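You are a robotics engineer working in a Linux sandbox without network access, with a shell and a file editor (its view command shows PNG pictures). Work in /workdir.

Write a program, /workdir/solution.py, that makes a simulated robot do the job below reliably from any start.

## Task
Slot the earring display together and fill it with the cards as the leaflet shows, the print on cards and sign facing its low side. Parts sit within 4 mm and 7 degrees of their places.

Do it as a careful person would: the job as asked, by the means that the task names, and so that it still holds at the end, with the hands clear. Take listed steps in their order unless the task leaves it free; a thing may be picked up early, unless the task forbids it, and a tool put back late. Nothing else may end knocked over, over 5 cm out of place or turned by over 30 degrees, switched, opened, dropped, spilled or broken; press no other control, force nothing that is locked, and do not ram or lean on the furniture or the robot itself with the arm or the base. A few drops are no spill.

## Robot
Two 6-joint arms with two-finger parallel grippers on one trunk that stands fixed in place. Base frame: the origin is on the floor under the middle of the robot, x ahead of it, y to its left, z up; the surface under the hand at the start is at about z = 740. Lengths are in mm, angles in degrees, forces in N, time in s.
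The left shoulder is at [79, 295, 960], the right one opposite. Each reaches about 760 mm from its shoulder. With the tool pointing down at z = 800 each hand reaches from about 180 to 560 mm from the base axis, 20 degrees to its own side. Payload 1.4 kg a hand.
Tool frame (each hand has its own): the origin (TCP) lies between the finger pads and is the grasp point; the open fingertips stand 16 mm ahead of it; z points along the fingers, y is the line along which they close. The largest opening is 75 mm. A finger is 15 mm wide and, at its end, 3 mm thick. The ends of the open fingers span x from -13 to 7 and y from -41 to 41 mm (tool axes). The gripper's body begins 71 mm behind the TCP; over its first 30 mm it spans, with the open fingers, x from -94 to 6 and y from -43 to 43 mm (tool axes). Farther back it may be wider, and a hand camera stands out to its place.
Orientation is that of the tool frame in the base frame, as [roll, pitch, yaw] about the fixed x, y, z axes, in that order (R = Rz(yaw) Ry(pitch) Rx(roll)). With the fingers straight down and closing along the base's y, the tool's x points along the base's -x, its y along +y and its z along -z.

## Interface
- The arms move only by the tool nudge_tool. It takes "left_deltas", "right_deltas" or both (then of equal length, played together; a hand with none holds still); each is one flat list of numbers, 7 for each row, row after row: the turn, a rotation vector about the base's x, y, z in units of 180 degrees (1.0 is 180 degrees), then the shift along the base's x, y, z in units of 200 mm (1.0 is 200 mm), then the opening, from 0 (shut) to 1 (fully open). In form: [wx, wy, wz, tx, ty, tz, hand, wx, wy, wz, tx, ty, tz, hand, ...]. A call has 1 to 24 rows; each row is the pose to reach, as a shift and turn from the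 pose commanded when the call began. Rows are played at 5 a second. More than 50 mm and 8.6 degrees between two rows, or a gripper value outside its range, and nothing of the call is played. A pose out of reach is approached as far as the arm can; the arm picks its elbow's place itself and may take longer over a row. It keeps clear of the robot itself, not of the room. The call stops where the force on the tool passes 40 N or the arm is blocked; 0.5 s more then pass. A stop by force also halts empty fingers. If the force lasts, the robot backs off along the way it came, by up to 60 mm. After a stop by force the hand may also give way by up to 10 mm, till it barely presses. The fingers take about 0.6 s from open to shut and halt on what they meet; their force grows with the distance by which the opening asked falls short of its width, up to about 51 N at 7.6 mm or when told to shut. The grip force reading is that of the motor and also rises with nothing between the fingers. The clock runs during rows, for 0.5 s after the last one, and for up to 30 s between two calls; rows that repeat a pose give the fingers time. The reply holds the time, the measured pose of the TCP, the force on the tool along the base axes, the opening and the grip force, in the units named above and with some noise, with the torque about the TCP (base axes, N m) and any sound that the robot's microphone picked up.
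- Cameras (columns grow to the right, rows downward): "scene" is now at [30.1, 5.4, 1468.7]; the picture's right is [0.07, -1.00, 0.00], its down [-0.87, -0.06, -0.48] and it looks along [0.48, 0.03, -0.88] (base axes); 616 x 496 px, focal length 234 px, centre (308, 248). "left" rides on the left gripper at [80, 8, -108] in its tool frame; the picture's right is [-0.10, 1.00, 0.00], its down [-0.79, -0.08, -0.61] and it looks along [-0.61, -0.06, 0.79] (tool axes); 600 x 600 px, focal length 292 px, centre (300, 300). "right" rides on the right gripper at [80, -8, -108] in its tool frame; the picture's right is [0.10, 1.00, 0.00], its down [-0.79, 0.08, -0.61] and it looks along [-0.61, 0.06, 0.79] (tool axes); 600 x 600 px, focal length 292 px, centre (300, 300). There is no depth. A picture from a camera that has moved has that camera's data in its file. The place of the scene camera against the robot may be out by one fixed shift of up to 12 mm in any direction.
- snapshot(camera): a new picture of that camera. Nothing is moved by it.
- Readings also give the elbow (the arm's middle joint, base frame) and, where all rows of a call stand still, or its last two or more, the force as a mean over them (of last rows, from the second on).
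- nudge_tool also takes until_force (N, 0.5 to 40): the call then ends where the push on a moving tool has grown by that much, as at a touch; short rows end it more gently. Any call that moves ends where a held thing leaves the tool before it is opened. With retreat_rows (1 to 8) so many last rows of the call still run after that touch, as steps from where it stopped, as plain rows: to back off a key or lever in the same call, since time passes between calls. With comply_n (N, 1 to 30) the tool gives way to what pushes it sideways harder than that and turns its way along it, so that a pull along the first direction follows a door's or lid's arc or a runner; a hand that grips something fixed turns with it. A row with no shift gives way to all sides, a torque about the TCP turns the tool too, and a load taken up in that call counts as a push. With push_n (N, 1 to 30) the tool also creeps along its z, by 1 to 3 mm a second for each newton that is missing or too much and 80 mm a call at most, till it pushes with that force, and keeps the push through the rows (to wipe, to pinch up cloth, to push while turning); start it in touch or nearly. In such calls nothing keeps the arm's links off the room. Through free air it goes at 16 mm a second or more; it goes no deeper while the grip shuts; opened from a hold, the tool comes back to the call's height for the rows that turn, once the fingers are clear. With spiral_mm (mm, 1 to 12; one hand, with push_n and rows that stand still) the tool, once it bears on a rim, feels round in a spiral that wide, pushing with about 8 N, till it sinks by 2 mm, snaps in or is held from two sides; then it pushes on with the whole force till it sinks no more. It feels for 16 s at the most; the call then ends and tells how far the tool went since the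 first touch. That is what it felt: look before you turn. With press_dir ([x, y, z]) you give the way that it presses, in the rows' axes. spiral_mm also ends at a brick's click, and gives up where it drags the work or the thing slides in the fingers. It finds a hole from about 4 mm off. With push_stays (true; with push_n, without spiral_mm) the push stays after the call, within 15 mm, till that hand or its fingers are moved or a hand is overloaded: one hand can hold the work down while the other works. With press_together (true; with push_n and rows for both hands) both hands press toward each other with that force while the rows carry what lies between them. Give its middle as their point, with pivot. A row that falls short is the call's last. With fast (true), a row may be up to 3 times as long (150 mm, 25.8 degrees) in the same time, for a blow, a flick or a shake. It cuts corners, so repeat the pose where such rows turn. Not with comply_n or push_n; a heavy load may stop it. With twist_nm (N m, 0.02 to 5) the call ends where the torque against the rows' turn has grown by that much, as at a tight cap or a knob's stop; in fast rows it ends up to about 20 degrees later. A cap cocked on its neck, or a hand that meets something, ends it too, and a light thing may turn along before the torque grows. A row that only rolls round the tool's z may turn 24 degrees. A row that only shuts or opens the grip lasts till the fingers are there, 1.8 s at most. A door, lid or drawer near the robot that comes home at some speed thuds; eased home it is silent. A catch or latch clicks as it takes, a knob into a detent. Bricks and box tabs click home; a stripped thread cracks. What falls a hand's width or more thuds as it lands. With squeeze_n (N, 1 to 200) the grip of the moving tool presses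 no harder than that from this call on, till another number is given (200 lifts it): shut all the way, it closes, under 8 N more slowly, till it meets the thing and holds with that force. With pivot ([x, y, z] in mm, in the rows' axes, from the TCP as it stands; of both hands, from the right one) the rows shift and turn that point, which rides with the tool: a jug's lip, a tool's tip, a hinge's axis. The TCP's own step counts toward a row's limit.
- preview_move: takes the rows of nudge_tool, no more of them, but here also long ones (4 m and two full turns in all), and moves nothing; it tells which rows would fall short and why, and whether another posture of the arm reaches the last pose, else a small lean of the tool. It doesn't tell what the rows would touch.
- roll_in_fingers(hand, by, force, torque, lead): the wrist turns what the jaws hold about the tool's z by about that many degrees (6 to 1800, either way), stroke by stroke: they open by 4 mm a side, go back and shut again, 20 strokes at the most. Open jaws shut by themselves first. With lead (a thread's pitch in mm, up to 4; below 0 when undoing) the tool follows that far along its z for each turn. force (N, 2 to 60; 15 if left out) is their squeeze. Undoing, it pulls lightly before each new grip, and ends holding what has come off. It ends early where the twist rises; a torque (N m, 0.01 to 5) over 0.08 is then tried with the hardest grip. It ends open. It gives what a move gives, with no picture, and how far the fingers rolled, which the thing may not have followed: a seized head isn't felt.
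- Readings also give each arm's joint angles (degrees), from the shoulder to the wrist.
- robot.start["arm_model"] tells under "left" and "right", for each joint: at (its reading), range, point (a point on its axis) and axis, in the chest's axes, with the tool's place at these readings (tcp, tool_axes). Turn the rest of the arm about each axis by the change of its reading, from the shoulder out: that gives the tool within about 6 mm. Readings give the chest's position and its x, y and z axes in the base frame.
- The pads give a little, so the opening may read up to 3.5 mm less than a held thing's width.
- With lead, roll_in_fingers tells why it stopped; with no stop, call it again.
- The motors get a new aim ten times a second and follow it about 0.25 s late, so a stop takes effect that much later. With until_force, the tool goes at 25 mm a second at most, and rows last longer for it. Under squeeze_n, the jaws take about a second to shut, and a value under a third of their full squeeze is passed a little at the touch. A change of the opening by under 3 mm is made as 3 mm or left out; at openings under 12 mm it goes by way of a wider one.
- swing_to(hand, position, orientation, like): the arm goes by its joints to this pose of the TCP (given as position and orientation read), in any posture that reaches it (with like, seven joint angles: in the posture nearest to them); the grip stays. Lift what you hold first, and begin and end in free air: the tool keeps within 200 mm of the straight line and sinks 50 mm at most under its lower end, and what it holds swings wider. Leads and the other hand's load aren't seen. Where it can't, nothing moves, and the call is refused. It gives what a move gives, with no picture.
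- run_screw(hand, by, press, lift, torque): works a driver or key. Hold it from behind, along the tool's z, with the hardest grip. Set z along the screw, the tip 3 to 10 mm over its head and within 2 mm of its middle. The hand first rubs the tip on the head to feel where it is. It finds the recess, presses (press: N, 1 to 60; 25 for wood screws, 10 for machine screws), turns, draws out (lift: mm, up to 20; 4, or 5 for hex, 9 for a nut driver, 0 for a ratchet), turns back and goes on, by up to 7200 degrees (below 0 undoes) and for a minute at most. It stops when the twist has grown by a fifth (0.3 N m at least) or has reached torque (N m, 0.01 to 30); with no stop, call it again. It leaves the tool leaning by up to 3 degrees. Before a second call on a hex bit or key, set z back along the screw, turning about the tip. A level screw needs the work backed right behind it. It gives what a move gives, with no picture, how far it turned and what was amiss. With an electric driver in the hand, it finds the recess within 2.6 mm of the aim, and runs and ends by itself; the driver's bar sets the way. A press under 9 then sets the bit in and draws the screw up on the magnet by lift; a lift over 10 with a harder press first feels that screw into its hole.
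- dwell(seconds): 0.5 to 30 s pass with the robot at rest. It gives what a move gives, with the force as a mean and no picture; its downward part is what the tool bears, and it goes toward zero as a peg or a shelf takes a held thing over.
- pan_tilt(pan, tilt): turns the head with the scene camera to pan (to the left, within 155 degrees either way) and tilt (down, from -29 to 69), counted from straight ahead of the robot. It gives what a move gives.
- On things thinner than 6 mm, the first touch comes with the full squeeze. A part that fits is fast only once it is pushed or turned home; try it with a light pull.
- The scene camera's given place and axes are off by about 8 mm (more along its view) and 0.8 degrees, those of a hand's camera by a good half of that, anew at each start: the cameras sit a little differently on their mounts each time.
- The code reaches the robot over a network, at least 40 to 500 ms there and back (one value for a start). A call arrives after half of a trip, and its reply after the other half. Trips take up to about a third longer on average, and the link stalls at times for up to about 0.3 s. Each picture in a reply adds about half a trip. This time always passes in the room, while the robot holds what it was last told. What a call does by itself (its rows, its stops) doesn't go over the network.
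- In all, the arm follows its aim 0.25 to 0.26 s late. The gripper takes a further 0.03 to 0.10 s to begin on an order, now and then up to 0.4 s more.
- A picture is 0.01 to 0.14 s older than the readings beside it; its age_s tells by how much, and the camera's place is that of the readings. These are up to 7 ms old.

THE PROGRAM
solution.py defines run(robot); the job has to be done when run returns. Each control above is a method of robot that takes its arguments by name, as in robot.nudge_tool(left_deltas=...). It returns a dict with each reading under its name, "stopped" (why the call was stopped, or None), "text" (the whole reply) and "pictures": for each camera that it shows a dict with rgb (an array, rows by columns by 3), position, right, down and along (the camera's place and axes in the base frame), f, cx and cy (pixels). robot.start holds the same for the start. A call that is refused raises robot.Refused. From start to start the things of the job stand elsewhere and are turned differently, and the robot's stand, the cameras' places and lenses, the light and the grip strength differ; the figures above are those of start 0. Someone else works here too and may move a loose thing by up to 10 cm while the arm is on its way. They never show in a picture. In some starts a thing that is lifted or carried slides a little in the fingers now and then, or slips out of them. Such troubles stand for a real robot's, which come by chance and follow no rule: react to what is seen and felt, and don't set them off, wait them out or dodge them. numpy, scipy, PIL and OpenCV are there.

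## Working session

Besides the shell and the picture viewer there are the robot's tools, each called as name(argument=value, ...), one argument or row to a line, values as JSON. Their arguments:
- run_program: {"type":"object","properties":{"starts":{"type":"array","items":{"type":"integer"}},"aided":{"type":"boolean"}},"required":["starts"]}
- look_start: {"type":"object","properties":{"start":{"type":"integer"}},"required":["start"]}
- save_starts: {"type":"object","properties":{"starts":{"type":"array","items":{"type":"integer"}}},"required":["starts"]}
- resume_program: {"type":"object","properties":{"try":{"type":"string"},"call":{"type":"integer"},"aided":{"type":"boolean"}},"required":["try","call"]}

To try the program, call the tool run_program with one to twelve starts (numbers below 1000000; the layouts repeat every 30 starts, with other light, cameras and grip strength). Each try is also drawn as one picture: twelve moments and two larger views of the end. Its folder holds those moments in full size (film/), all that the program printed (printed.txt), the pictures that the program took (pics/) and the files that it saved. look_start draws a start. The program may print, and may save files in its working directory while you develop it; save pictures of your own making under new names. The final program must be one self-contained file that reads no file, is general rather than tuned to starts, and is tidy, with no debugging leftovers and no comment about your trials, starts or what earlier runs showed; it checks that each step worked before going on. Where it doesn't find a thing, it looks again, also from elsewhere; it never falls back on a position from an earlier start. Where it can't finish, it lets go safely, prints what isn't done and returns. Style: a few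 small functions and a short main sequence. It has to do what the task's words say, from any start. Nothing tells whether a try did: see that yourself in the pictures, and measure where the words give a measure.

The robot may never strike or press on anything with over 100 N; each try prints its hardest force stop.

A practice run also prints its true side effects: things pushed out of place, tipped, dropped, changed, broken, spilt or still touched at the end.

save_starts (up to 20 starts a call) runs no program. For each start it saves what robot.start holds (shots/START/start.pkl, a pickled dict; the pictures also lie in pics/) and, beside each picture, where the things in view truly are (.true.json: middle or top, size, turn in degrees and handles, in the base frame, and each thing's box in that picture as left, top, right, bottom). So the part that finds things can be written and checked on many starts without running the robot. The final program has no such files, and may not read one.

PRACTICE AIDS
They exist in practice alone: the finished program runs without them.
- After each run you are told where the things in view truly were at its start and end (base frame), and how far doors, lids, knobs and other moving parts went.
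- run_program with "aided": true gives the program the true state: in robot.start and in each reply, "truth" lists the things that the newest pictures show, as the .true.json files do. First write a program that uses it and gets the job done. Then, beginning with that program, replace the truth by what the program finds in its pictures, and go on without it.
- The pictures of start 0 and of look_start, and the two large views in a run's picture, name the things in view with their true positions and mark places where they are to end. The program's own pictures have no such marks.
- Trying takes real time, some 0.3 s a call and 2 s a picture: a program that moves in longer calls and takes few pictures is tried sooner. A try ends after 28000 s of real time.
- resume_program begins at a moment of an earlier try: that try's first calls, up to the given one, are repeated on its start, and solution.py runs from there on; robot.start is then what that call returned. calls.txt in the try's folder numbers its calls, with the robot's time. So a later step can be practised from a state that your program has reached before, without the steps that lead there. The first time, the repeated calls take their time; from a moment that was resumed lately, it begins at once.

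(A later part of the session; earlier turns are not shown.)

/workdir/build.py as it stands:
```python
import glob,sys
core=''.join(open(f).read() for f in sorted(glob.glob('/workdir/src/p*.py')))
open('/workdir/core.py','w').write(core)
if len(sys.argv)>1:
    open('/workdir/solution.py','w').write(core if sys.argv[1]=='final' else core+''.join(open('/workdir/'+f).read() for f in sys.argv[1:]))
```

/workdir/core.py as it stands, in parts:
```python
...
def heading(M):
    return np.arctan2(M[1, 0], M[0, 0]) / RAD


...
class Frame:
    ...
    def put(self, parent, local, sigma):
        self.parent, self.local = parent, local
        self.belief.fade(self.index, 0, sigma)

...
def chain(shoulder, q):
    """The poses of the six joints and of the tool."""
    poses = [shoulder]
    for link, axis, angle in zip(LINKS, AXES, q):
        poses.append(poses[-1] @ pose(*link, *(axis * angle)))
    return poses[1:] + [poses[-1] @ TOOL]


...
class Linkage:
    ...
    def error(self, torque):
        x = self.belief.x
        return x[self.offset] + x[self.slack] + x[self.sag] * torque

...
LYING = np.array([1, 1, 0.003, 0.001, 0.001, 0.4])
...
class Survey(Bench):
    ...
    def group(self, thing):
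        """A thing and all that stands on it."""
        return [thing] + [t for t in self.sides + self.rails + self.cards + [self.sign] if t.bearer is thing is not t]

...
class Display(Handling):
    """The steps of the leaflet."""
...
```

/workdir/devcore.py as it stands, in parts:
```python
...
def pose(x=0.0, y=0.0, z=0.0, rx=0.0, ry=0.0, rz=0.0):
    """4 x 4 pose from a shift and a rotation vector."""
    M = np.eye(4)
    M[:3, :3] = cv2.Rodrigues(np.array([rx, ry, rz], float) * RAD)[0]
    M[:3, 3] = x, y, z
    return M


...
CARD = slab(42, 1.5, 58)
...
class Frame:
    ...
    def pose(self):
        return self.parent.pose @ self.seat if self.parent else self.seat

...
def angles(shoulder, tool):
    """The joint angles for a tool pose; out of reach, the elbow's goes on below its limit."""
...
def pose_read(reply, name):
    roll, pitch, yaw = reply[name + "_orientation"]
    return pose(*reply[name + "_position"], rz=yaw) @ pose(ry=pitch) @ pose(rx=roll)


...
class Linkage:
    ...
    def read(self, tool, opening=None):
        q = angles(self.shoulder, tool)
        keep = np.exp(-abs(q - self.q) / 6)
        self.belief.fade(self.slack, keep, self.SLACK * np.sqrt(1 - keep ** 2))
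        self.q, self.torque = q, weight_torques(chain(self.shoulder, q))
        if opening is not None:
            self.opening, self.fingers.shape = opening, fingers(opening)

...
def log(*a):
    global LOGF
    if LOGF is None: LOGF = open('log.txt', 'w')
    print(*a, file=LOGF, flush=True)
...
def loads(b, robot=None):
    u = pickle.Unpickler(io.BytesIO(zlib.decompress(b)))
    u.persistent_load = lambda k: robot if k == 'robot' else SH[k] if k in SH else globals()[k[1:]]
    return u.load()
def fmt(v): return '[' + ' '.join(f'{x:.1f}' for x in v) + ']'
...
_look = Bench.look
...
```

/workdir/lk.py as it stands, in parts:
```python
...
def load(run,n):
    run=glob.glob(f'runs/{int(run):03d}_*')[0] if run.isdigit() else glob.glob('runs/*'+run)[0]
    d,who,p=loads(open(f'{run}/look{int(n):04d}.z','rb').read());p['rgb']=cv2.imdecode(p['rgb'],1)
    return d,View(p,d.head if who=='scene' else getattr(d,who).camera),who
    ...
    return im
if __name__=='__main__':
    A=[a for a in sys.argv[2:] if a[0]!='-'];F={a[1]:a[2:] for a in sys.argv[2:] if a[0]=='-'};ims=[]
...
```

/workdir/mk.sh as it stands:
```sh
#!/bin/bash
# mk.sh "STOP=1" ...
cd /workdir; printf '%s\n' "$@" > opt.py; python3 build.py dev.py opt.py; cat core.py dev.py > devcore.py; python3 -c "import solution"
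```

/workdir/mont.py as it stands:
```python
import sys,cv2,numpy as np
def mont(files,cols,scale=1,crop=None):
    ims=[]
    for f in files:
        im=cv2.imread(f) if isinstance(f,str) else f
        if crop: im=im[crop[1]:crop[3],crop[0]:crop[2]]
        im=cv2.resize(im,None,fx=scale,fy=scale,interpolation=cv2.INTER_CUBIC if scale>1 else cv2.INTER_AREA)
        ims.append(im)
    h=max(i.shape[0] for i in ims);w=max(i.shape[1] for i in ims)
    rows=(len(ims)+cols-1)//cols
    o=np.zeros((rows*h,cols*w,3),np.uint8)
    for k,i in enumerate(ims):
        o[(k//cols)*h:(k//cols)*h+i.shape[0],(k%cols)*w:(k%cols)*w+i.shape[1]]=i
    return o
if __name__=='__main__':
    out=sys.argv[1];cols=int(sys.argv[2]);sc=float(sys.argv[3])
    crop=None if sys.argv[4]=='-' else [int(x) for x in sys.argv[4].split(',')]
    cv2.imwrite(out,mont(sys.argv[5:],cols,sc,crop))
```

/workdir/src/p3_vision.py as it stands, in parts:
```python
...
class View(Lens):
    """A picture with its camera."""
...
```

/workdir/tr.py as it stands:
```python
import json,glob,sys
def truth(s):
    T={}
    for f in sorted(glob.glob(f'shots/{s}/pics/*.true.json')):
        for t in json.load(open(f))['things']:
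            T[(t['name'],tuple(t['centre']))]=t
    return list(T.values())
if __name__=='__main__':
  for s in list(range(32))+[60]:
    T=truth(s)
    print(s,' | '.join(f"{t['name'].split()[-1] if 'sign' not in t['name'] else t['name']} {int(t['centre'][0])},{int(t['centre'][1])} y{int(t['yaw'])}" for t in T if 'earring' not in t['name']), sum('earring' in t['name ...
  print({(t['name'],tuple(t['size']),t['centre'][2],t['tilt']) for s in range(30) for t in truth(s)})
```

run_program(
  starts=[0,4,6,13,16,23],
)

```text
start 0: the program ran to its end; ended at 91 s after 28 calls; force stops 0; side effects: none; picture: runs/011_start0/film.png
truly, at the start (base frame, mm): display base middle [545.0, -68.0, 751.0], turned 180.0 degrees; stepped side middle [492.0, -315.0, 834.0], turned -119.0 degrees; stepped side middle [467.0, -361.0, 834.0], turned -119.0 degrees; slotted rail middle [368.0, 364.0, 749.0], turned 31.0 degrees; slotted rail middle [291.0, -85.0, 749.0], turned -82.0 degrees; slotted rail middle [366.0, -6.0, 749.0], turned -96.0 degrees; green earring card middle [510.0, 166.0, 775.0], turned -104.0 degrees; green earring card middle [471.0, 244.0, 775.0], turned -104.0 degrees; green earring card middle [550.0, 88.0, 775.0], turned -104.0 degrees; yellow earring card middle [438.0, 116.0, 775.0], turned -104.0 degrees; yellow earring card middle [583.0, 215.0, 775.0], turned -104.0 degrees; yellow earring card middle [527.0, 230.0, 775.0], turned -104.0 degrees; red earring card middle [567.0, 151.0, 775.0], turned -104.0 degrees; red earring card middle [494.0, 102.0, 775.0], turned -104.0 degrees; red earring card middle [454.0, 180.0, 775.0], turned -104.0 degrees; card holder middle [514.0, 165.0, 748.0], turned -104.0 degrees
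truly, at the end (base frame, mm): display base middle [545.0, -68.0, 751.0], turned 180.0 degrees; stepped side middle [492.0, -315.0, 834.0], turned -119.0 degrees; stepped side middle [467.0, -361.0, 834.0], turned -119.0 degrees; slotted rail middle [368.0, 364.0, 749.0], turned 31.0 degrees; slotted rail middle [291.0, -85.0, 749.0], turned -82.0 degrees; slotted rail middle [366.0, -6.0, 749.0], turned -96.0 degrees; green earring card middle [510.0, 166.0, 775.0], turned -104.0 degrees; green earring card middle [471.0, 244.0, 775.0], turned -104.0 degrees; green earring card middle [550.0, 88.0, 775.0], turned -104.0 degrees; yellow earring card middle [438.0, 116.0, 775.0], turned -104.0 degrees; yellow earring card middle [583.0, 215.0, 775.0], turned -104.0 degrees; yellow earring card middle [527.0, 230.0, 775.0], turned -104.0 degrees; red earring card middle [567.0, 151.0, 775.0], turned -104.0 degrees; red earring card middle [494.0, 102.0, 775.0], turned -104.0 degrees; red earring card middle [454.0, 180.0, 775.0], turned -104.0 degrees; blue sign middle [517.0, -270.0, 768.0], turned 151.0 degrees
done 1 t 90 real 76

start 4: the program ran to its end; ended at 106 s after 32 calls; force stops 0; side effects: none; picture: runs/011_start4/film.png
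truly, at the start (base frame, mm): display base middle [462.0, -201.0, 751.0], turned 2.0 degrees; stepped side middle [451.0, -406.0, 834.0], turned -104.0 degrees; stepped side middle [439.0, -456.0, 834.0], turned -104.0 degrees; slotted rail middle [218.0, 110.0, 749.0], turned -87.0 degrees; slotted rail middle [244.0, -239.0, 749.0], turned 97.0 degrees; slotted rail middle [341.0, 43.0, 749.0], turned -95.0 degrees; green earring card middle [506.0, 114.0, 775.0], turned -117.0 degrees; green earring card middle [485.0, 199.0, 775.0], turned -117.0 degrees; green earring card middle [528.0, 29.0, 775.0], turned -117.0 degrees; yellow earring card middle [425.0, 82.0, 775.0], turned -117.0 degrees; yellow earring card middle [588.0, 146.0, 775.0], turned -117.0 degrees; yellow earring card middle [537.0, 173.0, 775.0], turned -117.0 degrees; red earring card middle [558.0, 87.0, 775.0], turned -117.0 degrees; red earring card middle [476.0, 55.0, 775.0], turned -117.0 degrees; red earring card middle [455.0, 141.0, 775.0], turned -117.0 degrees; blue sign middle [464.0, -355.0, 768.0], turned 166.0 degrees
truly, at the end (base frame, mm): display base middle [462.0, -201.0, 751.0], turned 2.0 degrees; stepped side middle [451.0, -406.0, 834.0], turned -104.0 degrees; stepped side middle [439.0, -456.0, 834.0], turned -104.0 degrees; slotted rail middle [218.0, 110.0, 749.0], turned -87.0 degrees; slotted rail middle [244.0, -239.0, 749.0], turned 97.0 degrees; slotted rail middle [341.0, 43.0, 749.0], turned -95.0 degrees; green earring card middle [506.0, 114.0, 775.0], turned -117.0 degrees; green earring card middle [485.0, 199.0, 775.0], turned -117.0 degrees; green earring card middle [528.0, 29.0, 775.0], turned -117.0 degrees; yellow earring card middle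 [425.0, 82.0, 775.0], turned -117.0 degrees; yellow earring card middle [588.0, 146.0, 775.0], turned -117.0 degrees; yellow earring card middle [537.0, 173.0, 775.0], turned -117.0 degrees; red earring card middle [558.0, 87.0, 775.0], turned -117.0 degrees; red earring card middle [476.0, 55.0, 775.0], turned -117.0 degrees; red earring card middle [455.0, 141.0, 775.0], turned -117.0 degrees; blue sign middle [464.0, -355.0, 768.0], turned 166.0 degrees
done 1 t 106 real 91

start 6: the program ran to its end; ended at 93 s after 30 calls; force stops 0; side effects: none; picture: runs/011_start6/film.png
truly, at the start (base frame, mm): display base middle [565.0, -168.0, 751.0], turned -115.0 degrees; stepped side middle [477.0, -440.0, 834.0], turned -83.0 degrees; stepped side middle [484.0, -491.0, 834.0], turned -83.0 degrees; slotted rail middle [333.0, 77.0, 749.0], turned 91.0 degrees; slotted rail middle [338.0, -200.0, 749.0], turned -84.0 degrees; slotted rail middle [393.0, -21.0, 749.0], turned -89.0 degrees; green earring card middle [528.0, 145.0, 775.0], turned -101.0 degrees; green earring card middle [484.0, 221.0, 775.0], turned -101.0 degrees; green earring card middle [571.0, 69.0, 775.0], turned -101.0 degrees; yellow earring card middle [458.0, 92.0, 775.0], turned -101.0 degrees; yellow earring card middle [598.0, 198.0, 775.0], turned -101.0 degrees; yellow earring card middle [541.0, 210.0, 775.0], turned -101.0 degrees; red earring card middle [584.0, 133.0, 775.0], turned -101.0 degrees; red earring card middle [515.0, 80.0, 775.0], turned -101.0 degrees; red earring card middle [471.0, 156.0, 775.0], turned -101.0 degrees; blue sign middle [471.0, -388.0, 768.0], turned -173.0 degrees
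truly, at the end (base frame, mm): display base middle [565.0, -168.0, 751.0], turned -115.0 degrees; stepped side middle [477.0, -440.0, 834.0], turned -83.0 degrees; stepped side middle [484.0, -491.0, 834.0], turned -83.0 degrees; slotted rail middle [333.0, 77.0, 749.0], turned 91.0 degrees; slotted rail middle [338.0, -200.0, 749.0], turned -84.0 degrees; slotted rail middle [393.0, -21.0, 749.0], turned -89.0 degrees; green earring card middle [528.0, 145.0, 775.0], turned -101.0 degrees; green earring card middle [484.0, 221.0, 775.0], turned -101.0 degrees; green earring card middle [571.0, 69.0, 775.0], turned -101.0 degrees; yellow earring card middle [458.0, 92.0, 775.0], turned -101.0 degrees; yellow earring card middle [598.0, 198.0, 775.0], turned -101.0 degrees; yellow earring card middle [541.0, 210.0, 775.0], turned -101.0 degrees; red earring card middle [584.0, 133.0, 775.0], turned -101.0 degrees; red earring card middle [515.0, 80.0, 775.0], turned -101.0 degrees; red earring card middle [471.0, 156.0, 775.0], turned -101.0 degrees; blue sign middle [471.0, -388.0, 768.0], turned -173.0 degrees
done 1 t 93 real 83

start 13: the program ran to its end; ended at 105 s after 37 calls; force stops 0; side effects: none; picture: runs/011_start13/film.png
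truly, at the start (base frame, mm): display base middle [397.0, -9.0, 751.0], turned -22.0 degrees; stepped side middle [403.0, -247.0, 834.0], turned -81.0 degrees; stepped side middle [412.0, -298.0, 834.0], turned -81.0 degrees; slotted rail middle [396.0, 425.0, 749.0], turned -174.0 degrees; slotted rail middle [171.0, -57.0, 749.0], turned -89.0 degrees; slotted rail middle [232.0, 271.0, 749.0], turned 94.0 degrees; green earring card middle [368.0, 235.0, 775.0], turned -88.0 degrees; green earring card middle [307.0, 298.0, 775.0], turned -88.0 degrees; green earring card middle [428.0, 171.0, 775.0], turned -88.0 degrees; yellow earring card middle [312.0, 167.0, 775.0], turned -88.0 degrees; yellow earring card middle [423.0, 303.0, 775.0], turned -88.0 degrees; yellow earring card middle [365.0, 301.0, 775.0], turned -88.0 degrees; red earring card middle [426.0, 237.0, 775.0], turned -88.0 degrees; red earring card middle [370.0, 169.0, 775.0], turned -88.0 degrees; red earring card middle [310.0, 232.0, 775.0], turned -88.0 degrees; blue sign middle [395.0, -195.0, 768.0], turned -171.0 degrees
truly, at the end (base frame, mm): display base middle [397.0, -9.0, 751.0], turned -22.0 degrees; stepped side middle [403.0, -247.0, 834.0], turned -81.0 degrees; stepped side middle [412.0, -298.0, 834.0], turned -81.0 degrees; slotted rail middle [396.0, 425.0, 749.0], turned -174.0 degrees; slotted rail middle [171.0, -57.0, 749.0], turned -89.0 degrees; slotted rail middle [232.0, 271.0, 749.0], turned 94.0 degrees; green earring card middle [368.0, 235.0, 775.0], turned -88.0 degrees; green earring card middle [307.0, 298.0, 775.0], turned -88.0 degrees; green earring card middle [428.0, 171.0, 775.0], turned -88.0 degrees; yellow earring card middle [312.0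, 167.0, 775.0], turned -88.0 degrees; yellow earring card middle [423.0, 303.0, 775.0], turned -88.0 degrees; yellow earring card middle [365.0, 301.0, 775.0], turned -88.0 degrees; red earring card middle [426.0, 237.0, 775.0], turned -88.0 degrees; red earring card middle [370.0, 169.0, 775.0], turned -88.0 degrees; red earring card middle [310.0, 232.0, 775.0], turned -88.0 degrees; blue sign middle [395.0, -195.0, 768.0], turned -171.0 degrees
done 1 t 105 real 99

start 16: the program ran to its end; ended at 98 s after 30 calls; force stops 0; side effects: none; picture: runs/011_start16/film.png
truly, at the start (base frame, mm): display base middle [510.0, -66.0, 751.0], turned -83.0 degrees; stepped side middle [554.0, -296.0, 834.0], turned -89.0 degrees; stepped side middle [555.0, -348.0, 834.0], turned -89.0 degrees; slotted rail middle [301.0, 203.0, 749.0], turned -85.0 degrees; slotted rail middle [274.0, -43.0, 749.0], turned -83.0 degrees; slotted rail middle [348.0, 72.0, 749.0], turned -89.0 degrees; green earring card middle [542.0, 209.0, 775.0], turned -114.0 degrees; green earring card middle [517.0, 293.0, 775.0], turned -114.0 degrees; green earring card middle [568.0, 125.0, 775.0], turned -114.0 degrees; yellow earring card middle [462.0, 172.0, 775.0], turned -114.0 degrees; yellow earring card middle [622.0, 245.0, 775.0], turned -114.0 degrees; yellow earring card middle [569.0, 269.0, 775.0], turned -114.0 degrees; red earring card middle [595.0, 185.0, 775.0], turned -114.0 degrees; red earring card middle [515.0, 148.0, 775.0], turned -114.0 degrees; red earring card middle [489.0, 233.0, 775.0], turned -114.0 degrees; blue sign middle [553.0, -244.0, 768.0], turned -179.0 degrees
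truly, at the end (base frame, mm): display base middle [510.0, -66.0, 751.0], turned -83.0 degrees; stepped side middle [554.0, -296.0, 834.0], turned -89.0 degrees; stepped side middle [555.0, -348.0, 834.0], turned -89.0 degrees; slotted rail middle [301.0, 203.0, 749.0], turned -85.0 degrees; slotted rail middle [274.0, -43.0, 749.0], turned -83.0 degrees; slotted rail middle [348.0, 72.0, 749.0], turned -89.0 degrees; green earring card middle [542.0, 209.0, 775.0], turned -114.0 degrees; green earring card middle [517.0, 293.0, 775.0], turned -114.0 degrees; green earring card middle [568.0, 125.0, 775.0], turned -114.0 degrees; yellow earring card middle [462.0, 172.0, 775.0], turned -114.0 degrees; yellow earring card middle [622.0, 245.0, 775.0], turned -114.0 degrees; yellow earring card middle [569.0, 269.0, 775.0], turned -114.0 degrees; red earring card middle [595.0, 185.0, 775.0], turned -114.0 degrees; red earring card middle [515.0, 148.0, 775.0], turned -114.0 degrees; red earring card middle [489.0, 233.0, 775.0], turned -114.0 degrees; blue sign middle [553.0, -244.0, 768.0], turned -179.0 degrees
done 1 t 97 real 85

start 23: the program ran to its end; ended at 111 s after 39 calls; force stops 0; side effects: none; picture: runs/011_start23/film.png
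truly, at the start (base frame, mm): display base middle [403.0, -82.0, 751.0], turned -177.0 degrees; stepped side middle [433.0, -387.0, 834.0], turned -91.0 degrees; stepped side middle [432.0, -439.0, 834.0], turned -91.0 degrees; slotted rail middle [198.0, 161.0, 749.0], turned -91.0 degrees; slotted rail middle [185.0, -142.0, 749.0], turned 80.0 degrees; slotted rail middle [246.0, 221.0, 749.0], turned 91.0 degrees; green earring card middle [383.0, 196.0, 775.0], turned -94.0 degrees; green earring card middle [330.0, 266.0, 775.0], turned -94.0 degrees; green earring card middle [436.0, 126.0, 775.0], turned -94.0 degrees; yellow earring card middle [320.0, 135.0, 775.0], turned -94.0 degrees; yellow earring card middle [446.0, 258.0, 775.0], turned -94.0 degrees; yellow earring card middle [388.0, 262.0, 775.0], turned -94.0 degrees; red earring card middle [441.0, 192.0, 775.0], turned -94.0 degrees; red earring card middle [378.0, 130.0, 775.0], turned -94.0 degrees; red earring card middle [325.0, 201.0, 775.0], turned -94.0 degrees; blue sign middle [434.0, -335.0, 768.0], turned 179.0 degrees
truly, at the end (base frame, mm): display base middle [403.0, -82.0, 751.0], turned -177.0 degrees; stepped side middle [433.0, -387.0, 834.0], turned -91.0 degrees; stepped side middle [432.0, -439.0, 834.0], turned -91.0 degrees; slotted rail middle [198.0, 161.0, 749.0], turned -91.0 degrees; slotted rail middle [185.0, -142.0, 749.0], turned 80.0 degrees; slotted rail middle [246.0, 221.0, 749.0], turned 91.0 degrees; green earring card middle [383.0, 196.0, 775.0], turned -94.0 degrees; green earring card middle [330.0, 266.0, 775.0], turned -94.0 degrees; yellow earring card middle [320.0, 135.0, 775.0], turned -94.0 degrees; red earring card middle [325.0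, 201.0, 775.0], turned -94.0 degrees; blue sign middle [434.0, -335.0, 768.0], turned 179.0 degrees; card holder middle [387.0, 196.0, 748.0], turned -94.0 degrees; green bangle middle [220.0, -614.0, 744.0], turned 133.0 degrees; black roll cap middle [307.0, -614.0, 747.0], turned 90.0 degrees; red bangle middle [220.0, -702.0, 744.0], turned 100.0 degrees; yellow bangle middle [394.0, -614.0, 744.0], turned 113.0 degrees
done 1 t 110 real 95
```

```bash
cd /workdir && cat > chk.py <<'E'
from devcore import *
from tr import truth
import glob
for run in sorted(glob.glob(f'runs/{int(sys.argv[1]):03d}_*')):
    s=int(run.split('start')[1])
    if not os.path.exists(run+'/ck01.z'): print(s,'none');continue
    d,k,n=loads(open(run+'/ck01.z','rb').read());T=truth(s%30);o=[];bad=0
    for t in [d.base]+d.rails+d.sides[:1]+d.cards:
        c=t.pose[:2,3];key={'base':'base','rail':'rail','side':'stepped'}.get(t.name,'earring card')
        m=min([x for x in T if key in x['name']],key=lambda x:norm(c-x['centre'][:2]))
        if t.shape is CARD: bad+=not m['name'].startswith(t.colour)
        if t.shape is not CARD or t is d.cards[4]: o.append(fmt(c-m['centre'][:2]))
    z=sum(w.endswith('0') and not w[-2].isdigit() for l in open(run+'/log.txt') if ' look ' in l for w in l.split()[4:])
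    print(s,*o,'badcol',bad,'zeros',z,'tz',fmt(d.belief.x[d.table.index][2:3]))
E
python3 chk.py 11; grep -v " go " runs/011_start13/log.txt;  grep " look" runs/011_start0/log.txt
```

```text
0 [-8.4 3.5] [-9.5 1.3] [-8.8 2.3] [-12.3 1.1] [-6.7 3.0] [-9.6 3.2] badcol 0 zeros 0 tz [-0.7]
13 [-14.0 -0.4] [-12.9 -0.3] [-13.4 -0.0] [-14.2 -0.0] [-14.0 -0.5] [-13.7 -0.1] badcol 0 zeros 0 tz [1.6]
16 [0.5 10.2] [-0.0 5.1] [-2.7 6.6] [-3.9 8.0] [5.3 11.7] [-4.8 10.6] badcol 0 zeros 0 tz [-0.9]
23 [0.5 -1.9] [2.8 -0.5] [2.3 -0.0] [-0.6 -0.8] [-2.1 -2.8] [3.0 -1.6] badcol 0 zeros 0 tz [0.1]
4 [1.2 6.5] [-2.1 3.6] [-1.2 5.3] [1.5 3.8] [3.3 6.8] [-1.7 6.9] badcol 0 zeros 0 tz [1.1]
6 [-1.0 13.9] [-6.9 9.3] [-1.0 9.1] [-4.8 10.1] [4.3 12.3] [-9.0 12.9] badcol 0 zeros 0 tz [2.7]
STEP 0 finding the parts call 0 t 0 real 0 cpu 0
 5 t14 locate base True [391.2 -9.5 -22.1]
 5 t14 locate holder of the sides True [396.8 -244.6 9.2]
 5 t14 locate card holder True [367.4 235.9 -88.0]
 5 t14 locate rail True [394.6 426.9 5.3]
 5 t14 locate rail True [229.4 274.2 93.9]
 5 t14 locate rail False [0.0 0.0 90.0]
 7 t25 look left base66 stand61 holder70 rail75 rail92 side37 side36 sign55
 9 t31 look left base83 stand61 side46 side42 sign50
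 12 t38 look left base67 holder73 stand60 rail74 side68 sign61
 14 t43 look left stand60 base83 holder70 side45 side41 sign54
 19 t57 look right stand78 base91 side60 side71 sign52
 21 t64 look right base88 holder76 rail58 rail78
 23 t69 look right stand78 base91 holder72 side58 side69 sign54
 26 t79 look right holder77 base80 rail66 rail73
 30 t91 locate rail False [0.0 0.0 90.0]
 32 t93 locate rail False [0.0 0.0 90.0]
 34 t96 locate rail False [0.0 0.0 90.0]
 37 t105 look left stand72 base81 side41 side41 sign57
 37 t105 locate rail True [156.8 -57.0 91.5]
 9 t32 look left stand82 base78 holder70 rail71 side59 side61 sign74
 11 t40 look left base74 stand86 holder82 side66 side61 sign65
 13 t44 look left holder81 base84
 15 t48 look left holder79 base88
 20 t67 look right stand74 base70 side64 side60 sign56
 22 t72 look right base84 stand66 holder83 side69 sign57 side71
 24 t76 look right stand74 base60 side58 side66 sign60
 26 t81 look right holder68 base83 rail71
```

```bash
cd /workdir && cat > x.py <<'E'
from lk import *
for s in (13,6,0):
    S=pickle.load(open(f'shots/{s}/start.pkl','rb'));print(S['chest position'],S['chest axes'])
    d,k,n=loads(open(f'runs/011_start{s}/ck01.z','rb').read());x=d.belief.x;sd=np.sqrt(d.belief.P.diagonal())
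    for a in d.arms: print(a.name,'root',x[a.root.index],'off',x[a.offset],'sag',x[a.sag],'cam',x[a.camera.index])
    print('head',x[d.head.index],'base sd',sd[d.base.index],'offsd',sd[a.offset],sd[a.root.index])
E
python3 x.py; python3 lk.py 011_start13 37 -s1.5 -w1
```

```text
[0.0, -0.0, 960.1] [[1.0, 0.0004, 0.0], [-0.0004, 1.0, 0.0], [0.0, 0.0, 1.0]]
left root [ 0.84 -2.24 -1.03  0.06 -0.2   0.  ] off [ 0.22 -0.48 -0.02  3.63  0.44  0.98] sag [0.   0.06 0.06 0.21 0.32 0.01] cam [-0.01 -1.92  0.57 -0.3  -0.16  0.09]
right root [ 0.41  3.11 -0.27 -0.08 -0.14 -0.  ] off [-0.02  0.43  0.05  3.66 -1.29 -2.25] sag [ 0.    0.    0.04 -0.06  0.51  0.  ] cam [ 0.47 -2.53 -0.89  0.4  -0.06 -0.02]
head [ 3.38  6.57  1.2  -0.07 -0.3   0.04] base sd [2.29 2.75 0.09 0.03 0.03 0.35] offsd [0.43 0.53 0.93 0.5  0.25 0.28] [2.68 2.14 1.72 0.18 0.19 0.2 ]
[0.3, -0.1, 960.0] [[1.0, 0.0, 0.0], [0.0, 1.0, 0.0], [0.0, 0.0, 1.0]]
left root [-3.14 -1.15  0.5   0.11 -0.07  0.02] off [ 1.19 -0.04 -0.27  2.89  0.65  4.74] sag [0.   0.   0.04 0.23 0.19 0.04] cam [ 4.06 -3.84  2.09 -0.22  0.04 -0.19]
right root [ 1.7   0.17 -3.   -0.08  0.27  0.02] off [ 0.89 -0.15 -0.96  1.81  1.12  2.05] sag [ 0.   -0.   -0.08  0.48  0.07  0.04] cam [ 1.63 11.54  3.1   0.01 -0.22  0.14]
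head [-5.35  6.42 -1.27  0.17 -0.72 -0.45] base sd [3.64 2.25 0.09 0.04 0.03 0.32] offsd [0.39 0.7  0.83 0.49 0.18 0.22] [2.64 2.16 1.83 0.15 0.17 0.2 ]
[-0.2, -0.1, 960.0] [[1.0, 0.0004, 0.0], [-0.0004, 1.0, 0.0], [0.0, 0.0, 1.0]]
left root [ 1.45  0.16 -0.35  0.22 -0.14  0.02] off [ 1.1   0.38  0.7   2.52 -1.23  0.94] sag [ 0.   -0.03  0.06  0.04  0.1   0.01] cam [ 3.17 -2.11 -4.93 -0.39  0.08  0.48]
right root [ 0.21 -0.8   1.59 -0.01 -0.09  0.  ] off [ 0.1   0.66  0.06  1.49  0.79 -0.66] sag [ 0.   -0.    0.01  0.09  0.17  0.  ] cam [-2.92  1.62 10.91 -0.11 -0.   -0.21]
head [-3.04 10.01  4.08  0.45  0.06 -0.03] base sd [2.43 3.69 0.09 0.04 0.03 0.36] offsd [0.43 0.68 0.93 0.42 0.26 0.36] [2.7  2.26 1.64 0.18 0.19 0.2 ]
37 left stand69 base79 side42 side41 sign54
```

View /workdir/v/a.png

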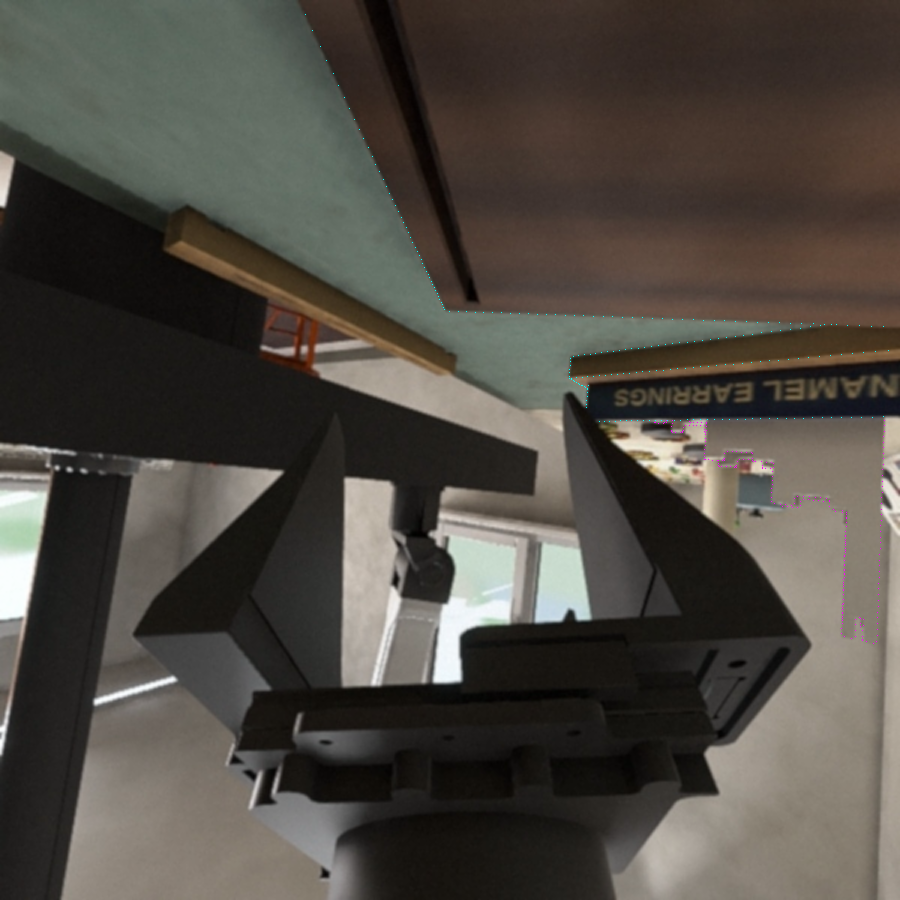

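```bash
cd /workdir && cat > anch.py <<'E'
from lk import *
from tr import truth
def anchored(run,s,anchor=True):
    class R: start=pickle.load(open(f'shots/{s}/start.pkl','rb'))
    e,k,n=loads(open(run+'/ck01.z','rb').read());T=truth(s%30)
    d=Display(R);d.table.put(None,pose(z=740),(0,0,.3,.02,.02,0))
    for t,u in zip([d.base,d.stand,d.holder]+d.rails,[e.base,e.stand,e.holder]+e.rails):
        c=u.pose[:2,3];key={'base':'base','rail':'rail','holder of the sides':'stepped','card holder':'earring card'}[t.name]
        m=min([x for x in T if key in x['name']],key=lambda x:norm(c-x['centre'][:2]))
        M=pose(*m['centre'][:2],rz=heading(u.pose)+(m['yaw']-heading(u.pose)+45)%90-45)
        if t is d.holder: M=M@pose(0,3.4)
        t.put(d.table,M,LYING*(1.5 if t is d.holder else .4));d.things+=d.group(t)
    for f in sorted(glob.glob(run+'/look*.z')):
        o,who,p=loads(open(f,'rb').read());p['rgb']=cv2.imdecode(p['rgb'],1)
        for a,b in zip(d.arms,o.arms): a.read(chain(b.shoulder,b.q)[-1],b.opening)
        a=getattr(d,who);v=View(p,a.camera);r=devcore._look(d,v)
        yield d,a,v,r
if __name__=='__main__':
  for s in (13,6,0,4,16,23):
    for d,a,v,r in anchored(f'runs/011_start{s}',s):
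        x=d.belief.x
        if s==13: print(a.name,fmt(a.q),'err',a.error(a.torque),'slack',x[a.slack],'tq',a.torque[1:5],[round(q,1) for q in r.values() if q is not None][:4])
    for a in d.arms: print(s,a.name,'root',x[a.root.index],'off',x[a.offset],'sag',x[a.sag][1:5],'cam',x[a.camera.index][:3])
E
python3 anch.py
```

```text
left [11.5 15.0 107.4 50.6 -27.8 47.0] err [-0.46  1.78 -1.85  3.03  0.39  0.07] slack [-0.    0.01 -0.02  0.05  0.    0.  ] tq [6.22 4.35 0.12 0.21] [np.float64(0.7), np.float64(0.5), np.float64(0.6), np.float64(0.7)]
left [-16.3 30.1 80.6 60.0 -40.7 70.7] err [ 0.29  0.81 -0.64  3.42  0.75  0.89] slack [ 0.1  -0.01 -0.03  0.17  0.16  0.11] tq [8.21 4.59 0.18 0.31] [np.float64(0.8), np.float64(0.6), np.float64(0.8), np.float64(0.5)]
left [5.3 -11.9 142.4 17.1 -19.7 72.9] err [0.12 0.36 0.25 2.87 0.22 0.89] slack [-0.13  0.02  0.13 -0.13 -0.2   0.02] tq [3.23 4.71 0.71 0.11] [np.float64(0.7), np.float64(0.7), np.float64(0.5), np.float64(0.6)]
left [-20.8 28.2 87.3 45.7 -36.6 84.4] err [0.36 0.1  0.28 3.48 0.65 1.04] slack [ 0.05  0.01 -0.03  0.24  0.14  0.08] tq [8.18 4.76 0.41 0.26] [np.float64(0.6), np.float64(0.8), np.float64(0.8), np.float64(0.6)]
right [4.0 -17.5 132.1 43.4 -5.9 12.8] err [ 0.58  3.08 -1.4   2.43 -1.21 -1.69] slack [ 0.01  0.03 -0.01  0.04 -0.01 -0.02] tq [2.65 4.82 0.45 0.04] [np.float64(0.7), np.float64(0.9), np.float64(0.6), np.float64(0.7)]
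right [24.4 -12.0 135.8 16.0 34.3 -31.3] err [-0.48  2.04 -0.4   2.75 -1.49 -2.92] slack [-0.16  0.    0.04  0.1  -0.33 -0.24] tq [ 3.49  4.99  0.79 -0.22] [np.float64(0.7), np.float64(0.9), np.float64(0.5), np.float64(0.7)]
right [7.3 -7.6 129.8 35.2 -0.7 0.3] err [ 0.01  1.39 -0.33  3.01 -0.89 -2.57] slack [ 0.22 -0.05 -0.15  0.16  0.16  0.08] tq [3.74 4.7  0.47 0.01] [np.float64(0.7), np.float64(0.9), np.float64(0.6), np.float64(0.6)]
right [33.1 49.0 49.8 68.9 22.2 -97.2] err [-0.24  0.62  0.23  3.53 -1.83 -2.3 ] slack [-0.12 -0.01  0.08  0.25 -0.42  0.05] tq [10.13  4.68  0.29 -0.15] [np.float64(0.8), np.float64(0.8), np.float64(0.6), np.float64(0.7)]
left [-32.2 31.8 101.1 50.8 -48.4 84.4] err [0.46 0.33 0.01 3.39 0.82 1.21] slack [ 0.09  0.16 -0.01 -0.14  0.25  0.13] tq [ 7.65  3.85 -0.08  0.37] [np.float64(0.7), np.float64(0.8), np.float64(0.8), np.float64(0.4)]
13 left root [12.38 -2.6  -1.47  0.05 -0.15  0.01] off [ 0.36  0.03 -0.09  3.53  0.44  1.08] sag [0.02 0.03 0.09 0.37] cam [ 0.02 -1.94  0.56]
13 right root [11.97  3.75 -0.2  -0.06 -0.11 -0.  ] off [-0.13  1.   -0.11  3.33 -1.34 -2.35] sag [-0.04  0.06 -0.14  0.5 ] cam [ 0.26 -2.63 -0.89]
6 left root [ 6.33 -3.71  0.34  0.15 -0.07 -0.  ] off [-0.03  0.68 -0.55  2.62  0.7   4.67] sag [-0.01  0.    0.34  0.16] cam [ 4.14 -3.76  2.11]
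6 right root [ 4.15 -2.25 -0.42 -0.04  0.04 -0.01] off [-0.53  0.34 -0.21  0.94  1.05  2.04] sag [-0.03  0.03  0.27  0.46] cam [ 0.99 11.26  3.02]
0 left root [10.12  0.36  0.18  0.25 -0.15  0.01] off [ 0.76  0.56  0.2   2.65 -1.23  1.  ] sag [-0.02  0.05  0.09  0.05] cam [ 3.29 -2.05 -4.91]
0 right root [ 4.58 -0.67  2.45 -0.   -0.08 -0.01] off [-0.44  1.   -0.27  1.51  0.82 -0.82] sag [-0.01 -0.01  0.13  0.15] cam [-2.86  1.62 10.9 ]
4 left root [ 4.19 -5.84 -1.45  0.11 -0.29 -0.01] off [-0.78  0.43 -0.32  1.58  4.05  1.96] sag [-0.02  0.08  0.25  0.38] cam [ 1.19  2.75 -7.37]
4 right root [-2.88  1.29 -0.07 -0.1  -0.15  0.01] off [ 0.36 -0.82  0.64 -0.53 -0.92 -0.66] sag [ 0.05 -0.03  0.38 -0.01] cam [  0.58   4.26 -12.85]
16 left root [ 5.62  0.75 -0.64  0.14 -0.04  0.  ] off [ 0.03  1.33 -0.73  2.44  0.67  0.49] sag [-0.06 -0.01  0.52  0.14] cam [-4.8 -3.9  2.7]
16 right root [-6.68 -0.    1.57 -0.14 -0.18  0.  ] off [ 0.1  -1.54  0.95 -2.67  0.16 -0.65] sag [ 0.13  0.03 -0.07  0.29] cam [-1.84  6.85 -7.42]
23 left root [-5.81 -0.88 -0.76 -0.08 -0.4   0.  ] off [ 0.23 -0.18 -0.28 -0.8   0.76  0.39] sag [ 0.05  0.06  0.06 -0.01] cam [2.48 0.24 9.71]
23 right root [ 3.13  0.03  0.89 -0.01 -0.59  0.01] off [ 0.38  0.02  0.22  0.63 -1.1   0.06] sag [ 0.06  0.06  0.36 -0.36] cam [ 0.98 -1.74 -3.86]
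```

```bash
cd /workdir && cat > x.py <<'E'
from devcore import *
for s in (13,6,0,4,16,23):
    S=pickle.load(open(f'shots/{s}/start.pkl','rb'))
    for n in('left','right'):
        sh=pose(60,300 if n=='left' else -300,960);q=angles(sh,pose_read(S,n));m=S['arm_model'][n]
        print(s,n,q,S[n+'_joint angles'],S[n+'_elbow'],chain(sh,q)[2][:3,3], m['joints'][0]['point'] if 'joints' in m else '')
print(m)
E
python3 x.py
```

```text
13 left [  5.38   7.02 100.92  71.41   0.44   5.78] [-5.3, 7.1, 0.0, 100.9, 71.4, 90.4, -5.8] [112.3, 305.0, 1222.0] [ 112.05  304.9  1222.02] 
13 right [45.31 19.2  85.59 74.64  0.56 45.21] [45.3, 19.2, 0.0, 85.7, 74.6, 89.4, 45.2] [135.0, -224.0, 1209.2] [ 135.12 -224.06 1209.32] 
6 left [ 29.23   5.62 102.64  72.21   0.6   29.13] [-29.3, 5.6, 0.0, 102.6, 72.2, 90.5, -29.2] [99.9, 321.9, 1223.1] [ 100.02  322.4  1222.73] 
6 right [29.02 12.29 94.7  72.69  0.39 29.02] [29.0, 12.3, 0.0, 94.7, 72.7, 89.6, 29.0] [127.2, -263.0, 1218.1] [ 126.62 -263.04 1217.95] 
0 left [-13.72   9.84  97.59  72.13   0.31 -13.62] [13.7, 9.8, 0.0, 97.6, 72.1, 90.3, 13.6] [123.0, 285.2, 1219.9] [ 123.25  284.56 1220.12] 
0 right [32.03 17.26 82.71 79.66 -0.35 31.73] [32.0, 17.2, 0.0, 82.8, 79.6, 90.3, 31.8] [143.1, -247.9, 1212.1] [ 143.37 -247.84 1212.11] 
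4 left [-30.81  15.13  91.15  73.43  -0.29 -30.71] [30.8, 15.0, 0.0, 91.2, 73.4, 89.7, 30.8] [135.9, 254.9, 1215.0] [ 136.36  254.46 1214.85] 
4 right [24.52  5.2  89.57 85.19  0.31 24.52] [24.5, 5.1, 0.0, 89.7, 85.1, 89.7, 24.5] [99.9, -282.0, 1222.9] [  99.97 -281.77 1222.91] 
16 left [-14.07  10.3   97.    72.26   0.32 -14.07] [14.1, 10.3, 0.0, 97.0, 72.3, 90.3, 14.1] [125.1, 284.0, 1219.9] [ 125.19  283.66 1219.74] 
16 right [31.32 16.11 84.38 79.93  0.26 31.21] [31.3, 16.1, 0.0, 84.4, 79.9, 89.7, 31.2] [140.1, -252.0, 1214.0] [ 139.68 -251.52 1213.63] 
23 left [-16.47  13.77  92.92  73.32  -0.32 -16.48] [16.5, 13.8, 0.0, 92.9, 73.3, 89.7, 16.5] [139.0, 277.0, 1216.0] [ 139.44  276.51 1216.41] 
23 right [31.08 15.5  90.58 73.66  0.43 30.98] [31.1, 15.5, 0.0, 90.6, 73.6, 89.5, 30.9] [138.1, -252.9, 1214.0] [ 137.56 -253.25 1214.4 ] 
{'at': [31.07, 15.49, 0.0, 90.61, 73.64, 89.53, 30.95], 'range': [[-148.0, 173.0], [-88.0, 118.0], [0.0, 0.0], [2.0, 175.0], [-88.0, 88.0], [2.0, 178.0], [-118.0, 118.0]], 'point': [[60.0, -300.0, -40.9], [77.1, -289.7, 0.0], [77.1, -289.7, 0.0], [137.5, -253.3, 254.4], [353.4, -123.2, 244.1], [387.5, -102.7, 170.3], [353.7, -122.7, 134.8]], 'axis': [[0.0, 0.0, 1.0], [-0.5161, 0.8565, 0.0], [0.0, 0.0, 0.0], [-0.5161, 0.8565, 0.0], [-0.5161, 0.8565, 0.0], [-0.8565, -0.5161, -0.0046], [-0.0003, 0.0093, -1.0]], 'slides': [False, False, False, False, False, False, False], 'tcp': [309.6, -121.6, 3.8], 'tool_axes': [[-1.0, -0.0021, 0.0003], [-0.0021, 1.0, 0.0093], [-0.0003, 0.0093, -1.0]]}
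```

```bash
cd /workdir && ./mk.sh STOP=1 "def EXTRA(d):
    for arm,h in zip(d.arms,(d.holder,d.stand)):
        for k in range(26):
            t=(h,d.base)[k%2]
            V=[q for q in d.viewpoints(arm,t.solids.mean((0,1)),25)]
            V=[q for q in V if d.haze(arm.tool(q)@arm.camera.seat,t,(),d.solids())[:3].max()<.3] or V
            for q in V:
                w=d.route(arm,q)
                if w: d.go(arm,w);d.look(d.view(arm));break
        d.park()"
```

```text
(no output)
```

run_program(
  starts=[13,4],
)

```text
start 13: the program ran to its end; ended at 592 s after 198 calls; force stops 0; side effects: none; picture: runs/012_start13/film.png
truly, at the start (base frame, mm): display base middle [397.0, -9.0, 751.0], turned -22.0 degrees; stepped side middle [403.0, -247.0, 834.0], turned -81.0 degrees; stepped side middle [412.0, -298.0, 834.0], turned -81.0 degrees; slotted rail middle [396.0, 425.0, 749.0], turned -174.0 degrees; slotted rail middle [171.0, -57.0, 749.0], turned -89.0 degrees; slotted rail middle [232.0, 271.0, 749.0], turned 94.0 degrees; green earring card middle [368.0, 235.0, 775.0], turned -88.0 degrees; green earring card middle [307.0, 298.0, 775.0], turned -88.0 degrees; green earring card middle [428.0, 171.0, 775.0], turned -88.0 degrees; yellow earring card middle [312.0, 167.0, 775.0], turned -88.0 degrees; yellow earring card middle [423.0, 303.0, 775.0], turned -88.0 degrees; yellow earring card middle [365.0, 301.0, 775.0], turned -88.0 degrees; red earring card middle [426.0, 237.0, 775.0], turned -88.0 degrees; red earring card middle [370.0, 169.0, 775.0], turned -88.0 degrees; red earring card middle [310.0, 232.0, 775.0], turned -88.0 degrees; blue sign middle [395.0, -195.0, 768.0], turned -171.0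 degrees
truly, at the end (base frame, mm): display base middle [397.0, -9.0, 751.0], turned -22.0 degrees; stepped side middle [403.0, -247.0, 834.0], turned -81.0 degrees; stepped side middle [412.0, -298.0, 834.0], turned -81.0 degrees; slotted rail middle [396.0, 425.0, 749.0], turned -174.0 degrees; slotted rail middle [232.0, 271.0, 749.0], turned 94.0 degrees; green earring card middle [368.0, 235.0, 775.0], turned -88.0 degrees; green earring card middle [307.0, 298.0, 775.0], turned -88.0 degrees; green earring card middle [428.0, 171.0, 775.0], turned -88.0 degrees; yellow earring card middle [312.0, 167.0, 775.0], turned -88.0 degrees; yellow earring card middle [423.0, 303.0, 775.0], turned -88.0 degrees; yellow earring card middle [365.0, 301.0, 775.0], turned -88.0 degrees; red earring card middle [426.0, 237.0, 775.0], turned -88.0 degrees; red earring card middle [370.0, 169.0, 775.0], turned -88.0 degrees; red earring card middle [310.0, 232.0, 775.0], turned -88.0 degrees; blue sign middle [395.0, -195.0, 768.0], turned -171.0 degrees; giftbox middle [245.0, 535.0, 748.0], turned -83.0 degrees
done 1 t 591 real 425

start 4: the program ran to its end; ended at 56 s after 17 calls; force stops 0; side effects: none; picture: runs/012_start4/film.png
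truly, at the start (base frame, mm): display base middle [462.0, -201.0, 751.0], turned 2.0 degrees; stepped side middle [451.0, -406.0, 834.0], turned -104.0 degrees; stepped side middle [439.0, -456.0, 834.0], turned -104.0 degrees; slotted rail middle [218.0, 110.0, 749.0], turned -87.0 degrees; slotted rail middle [244.0, -239.0, 749.0], turned 97.0 degrees; slotted rail middle [341.0, 43.0, 749.0], turned -95.0 degrees; green earring card middle [506.0, 114.0, 775.0], turned -117.0 degrees; green earring card middle [485.0, 199.0, 775.0], turned -117.0 degrees; green earring card middle [528.0, 29.0, 775.0], turned -117.0 degrees; yellow earring card middle [425.0, 82.0, 775.0], turned -117.0 degrees; yellow earring card middle [588.0, 146.0, 775.0], turned -117.0 degrees; yellow earring card middle [537.0, 173.0, 775.0], turned -117.0 degrees; red earring card middle [558.0, 87.0, 775.0], turned -117.0 degrees; red earring card middle [476.0, 55.0, 775.0], turned -117.0 degrees; red earring card middle [455.0, 141.0, 775.0], turned -117.0 degrees; blue sign middle [464.0, -355.0, 768.0], turned 166.0 degrees
truly, at the end (base frame, mm): display base middle [462.0, -201.0, 751.0], turned 2.0 degrees; stepped side middle [451.0, -406.0, 834.0], turned -104.0 degrees; stepped side middle [439.0, -456.0, 834.0], turned -104.0 degrees; slotted rail middle [218.0, 110.0, 749.0], turned -87.0 degrees; slotted rail middle [244.0, -239.0, 749.0], turned 97.0 degrees; slotted rail middle [341.0, 43.0, 749.0], turned -95.0 degrees; yellow earring card middle [588.0, 146.0, 775.0], turned -117.0 degrees; red earring card middle [558.0, 87.0, 775.0], turned -117.0 degrees; blue sign middle [464.0, -355.0, 768.0], turned 166.0 degrees; panel holder middle [451.0, -406.0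, 749.0], turned -104.0 degrees; card holder middle [510.0, 112.0, 748.0], turned -117.0 degrees; green bangle middle [270.0, -664.0, 744.0], turned 133.0 degrees; black roll cap middle [357.0, -664.0, 747.0], turned 90.0 degrees; leaflet middle [764.0, -145.0, 873.0], turned -90.0 degrees; red bangle middle [270.0, -752.0, 744.0], turned 100.0 degrees; yellow bangle middle [444.0, -664.0, 744.0], turned 113.0 degrees
FAILED in 0 finding the parts Trouble('no free way for the left arm')
```

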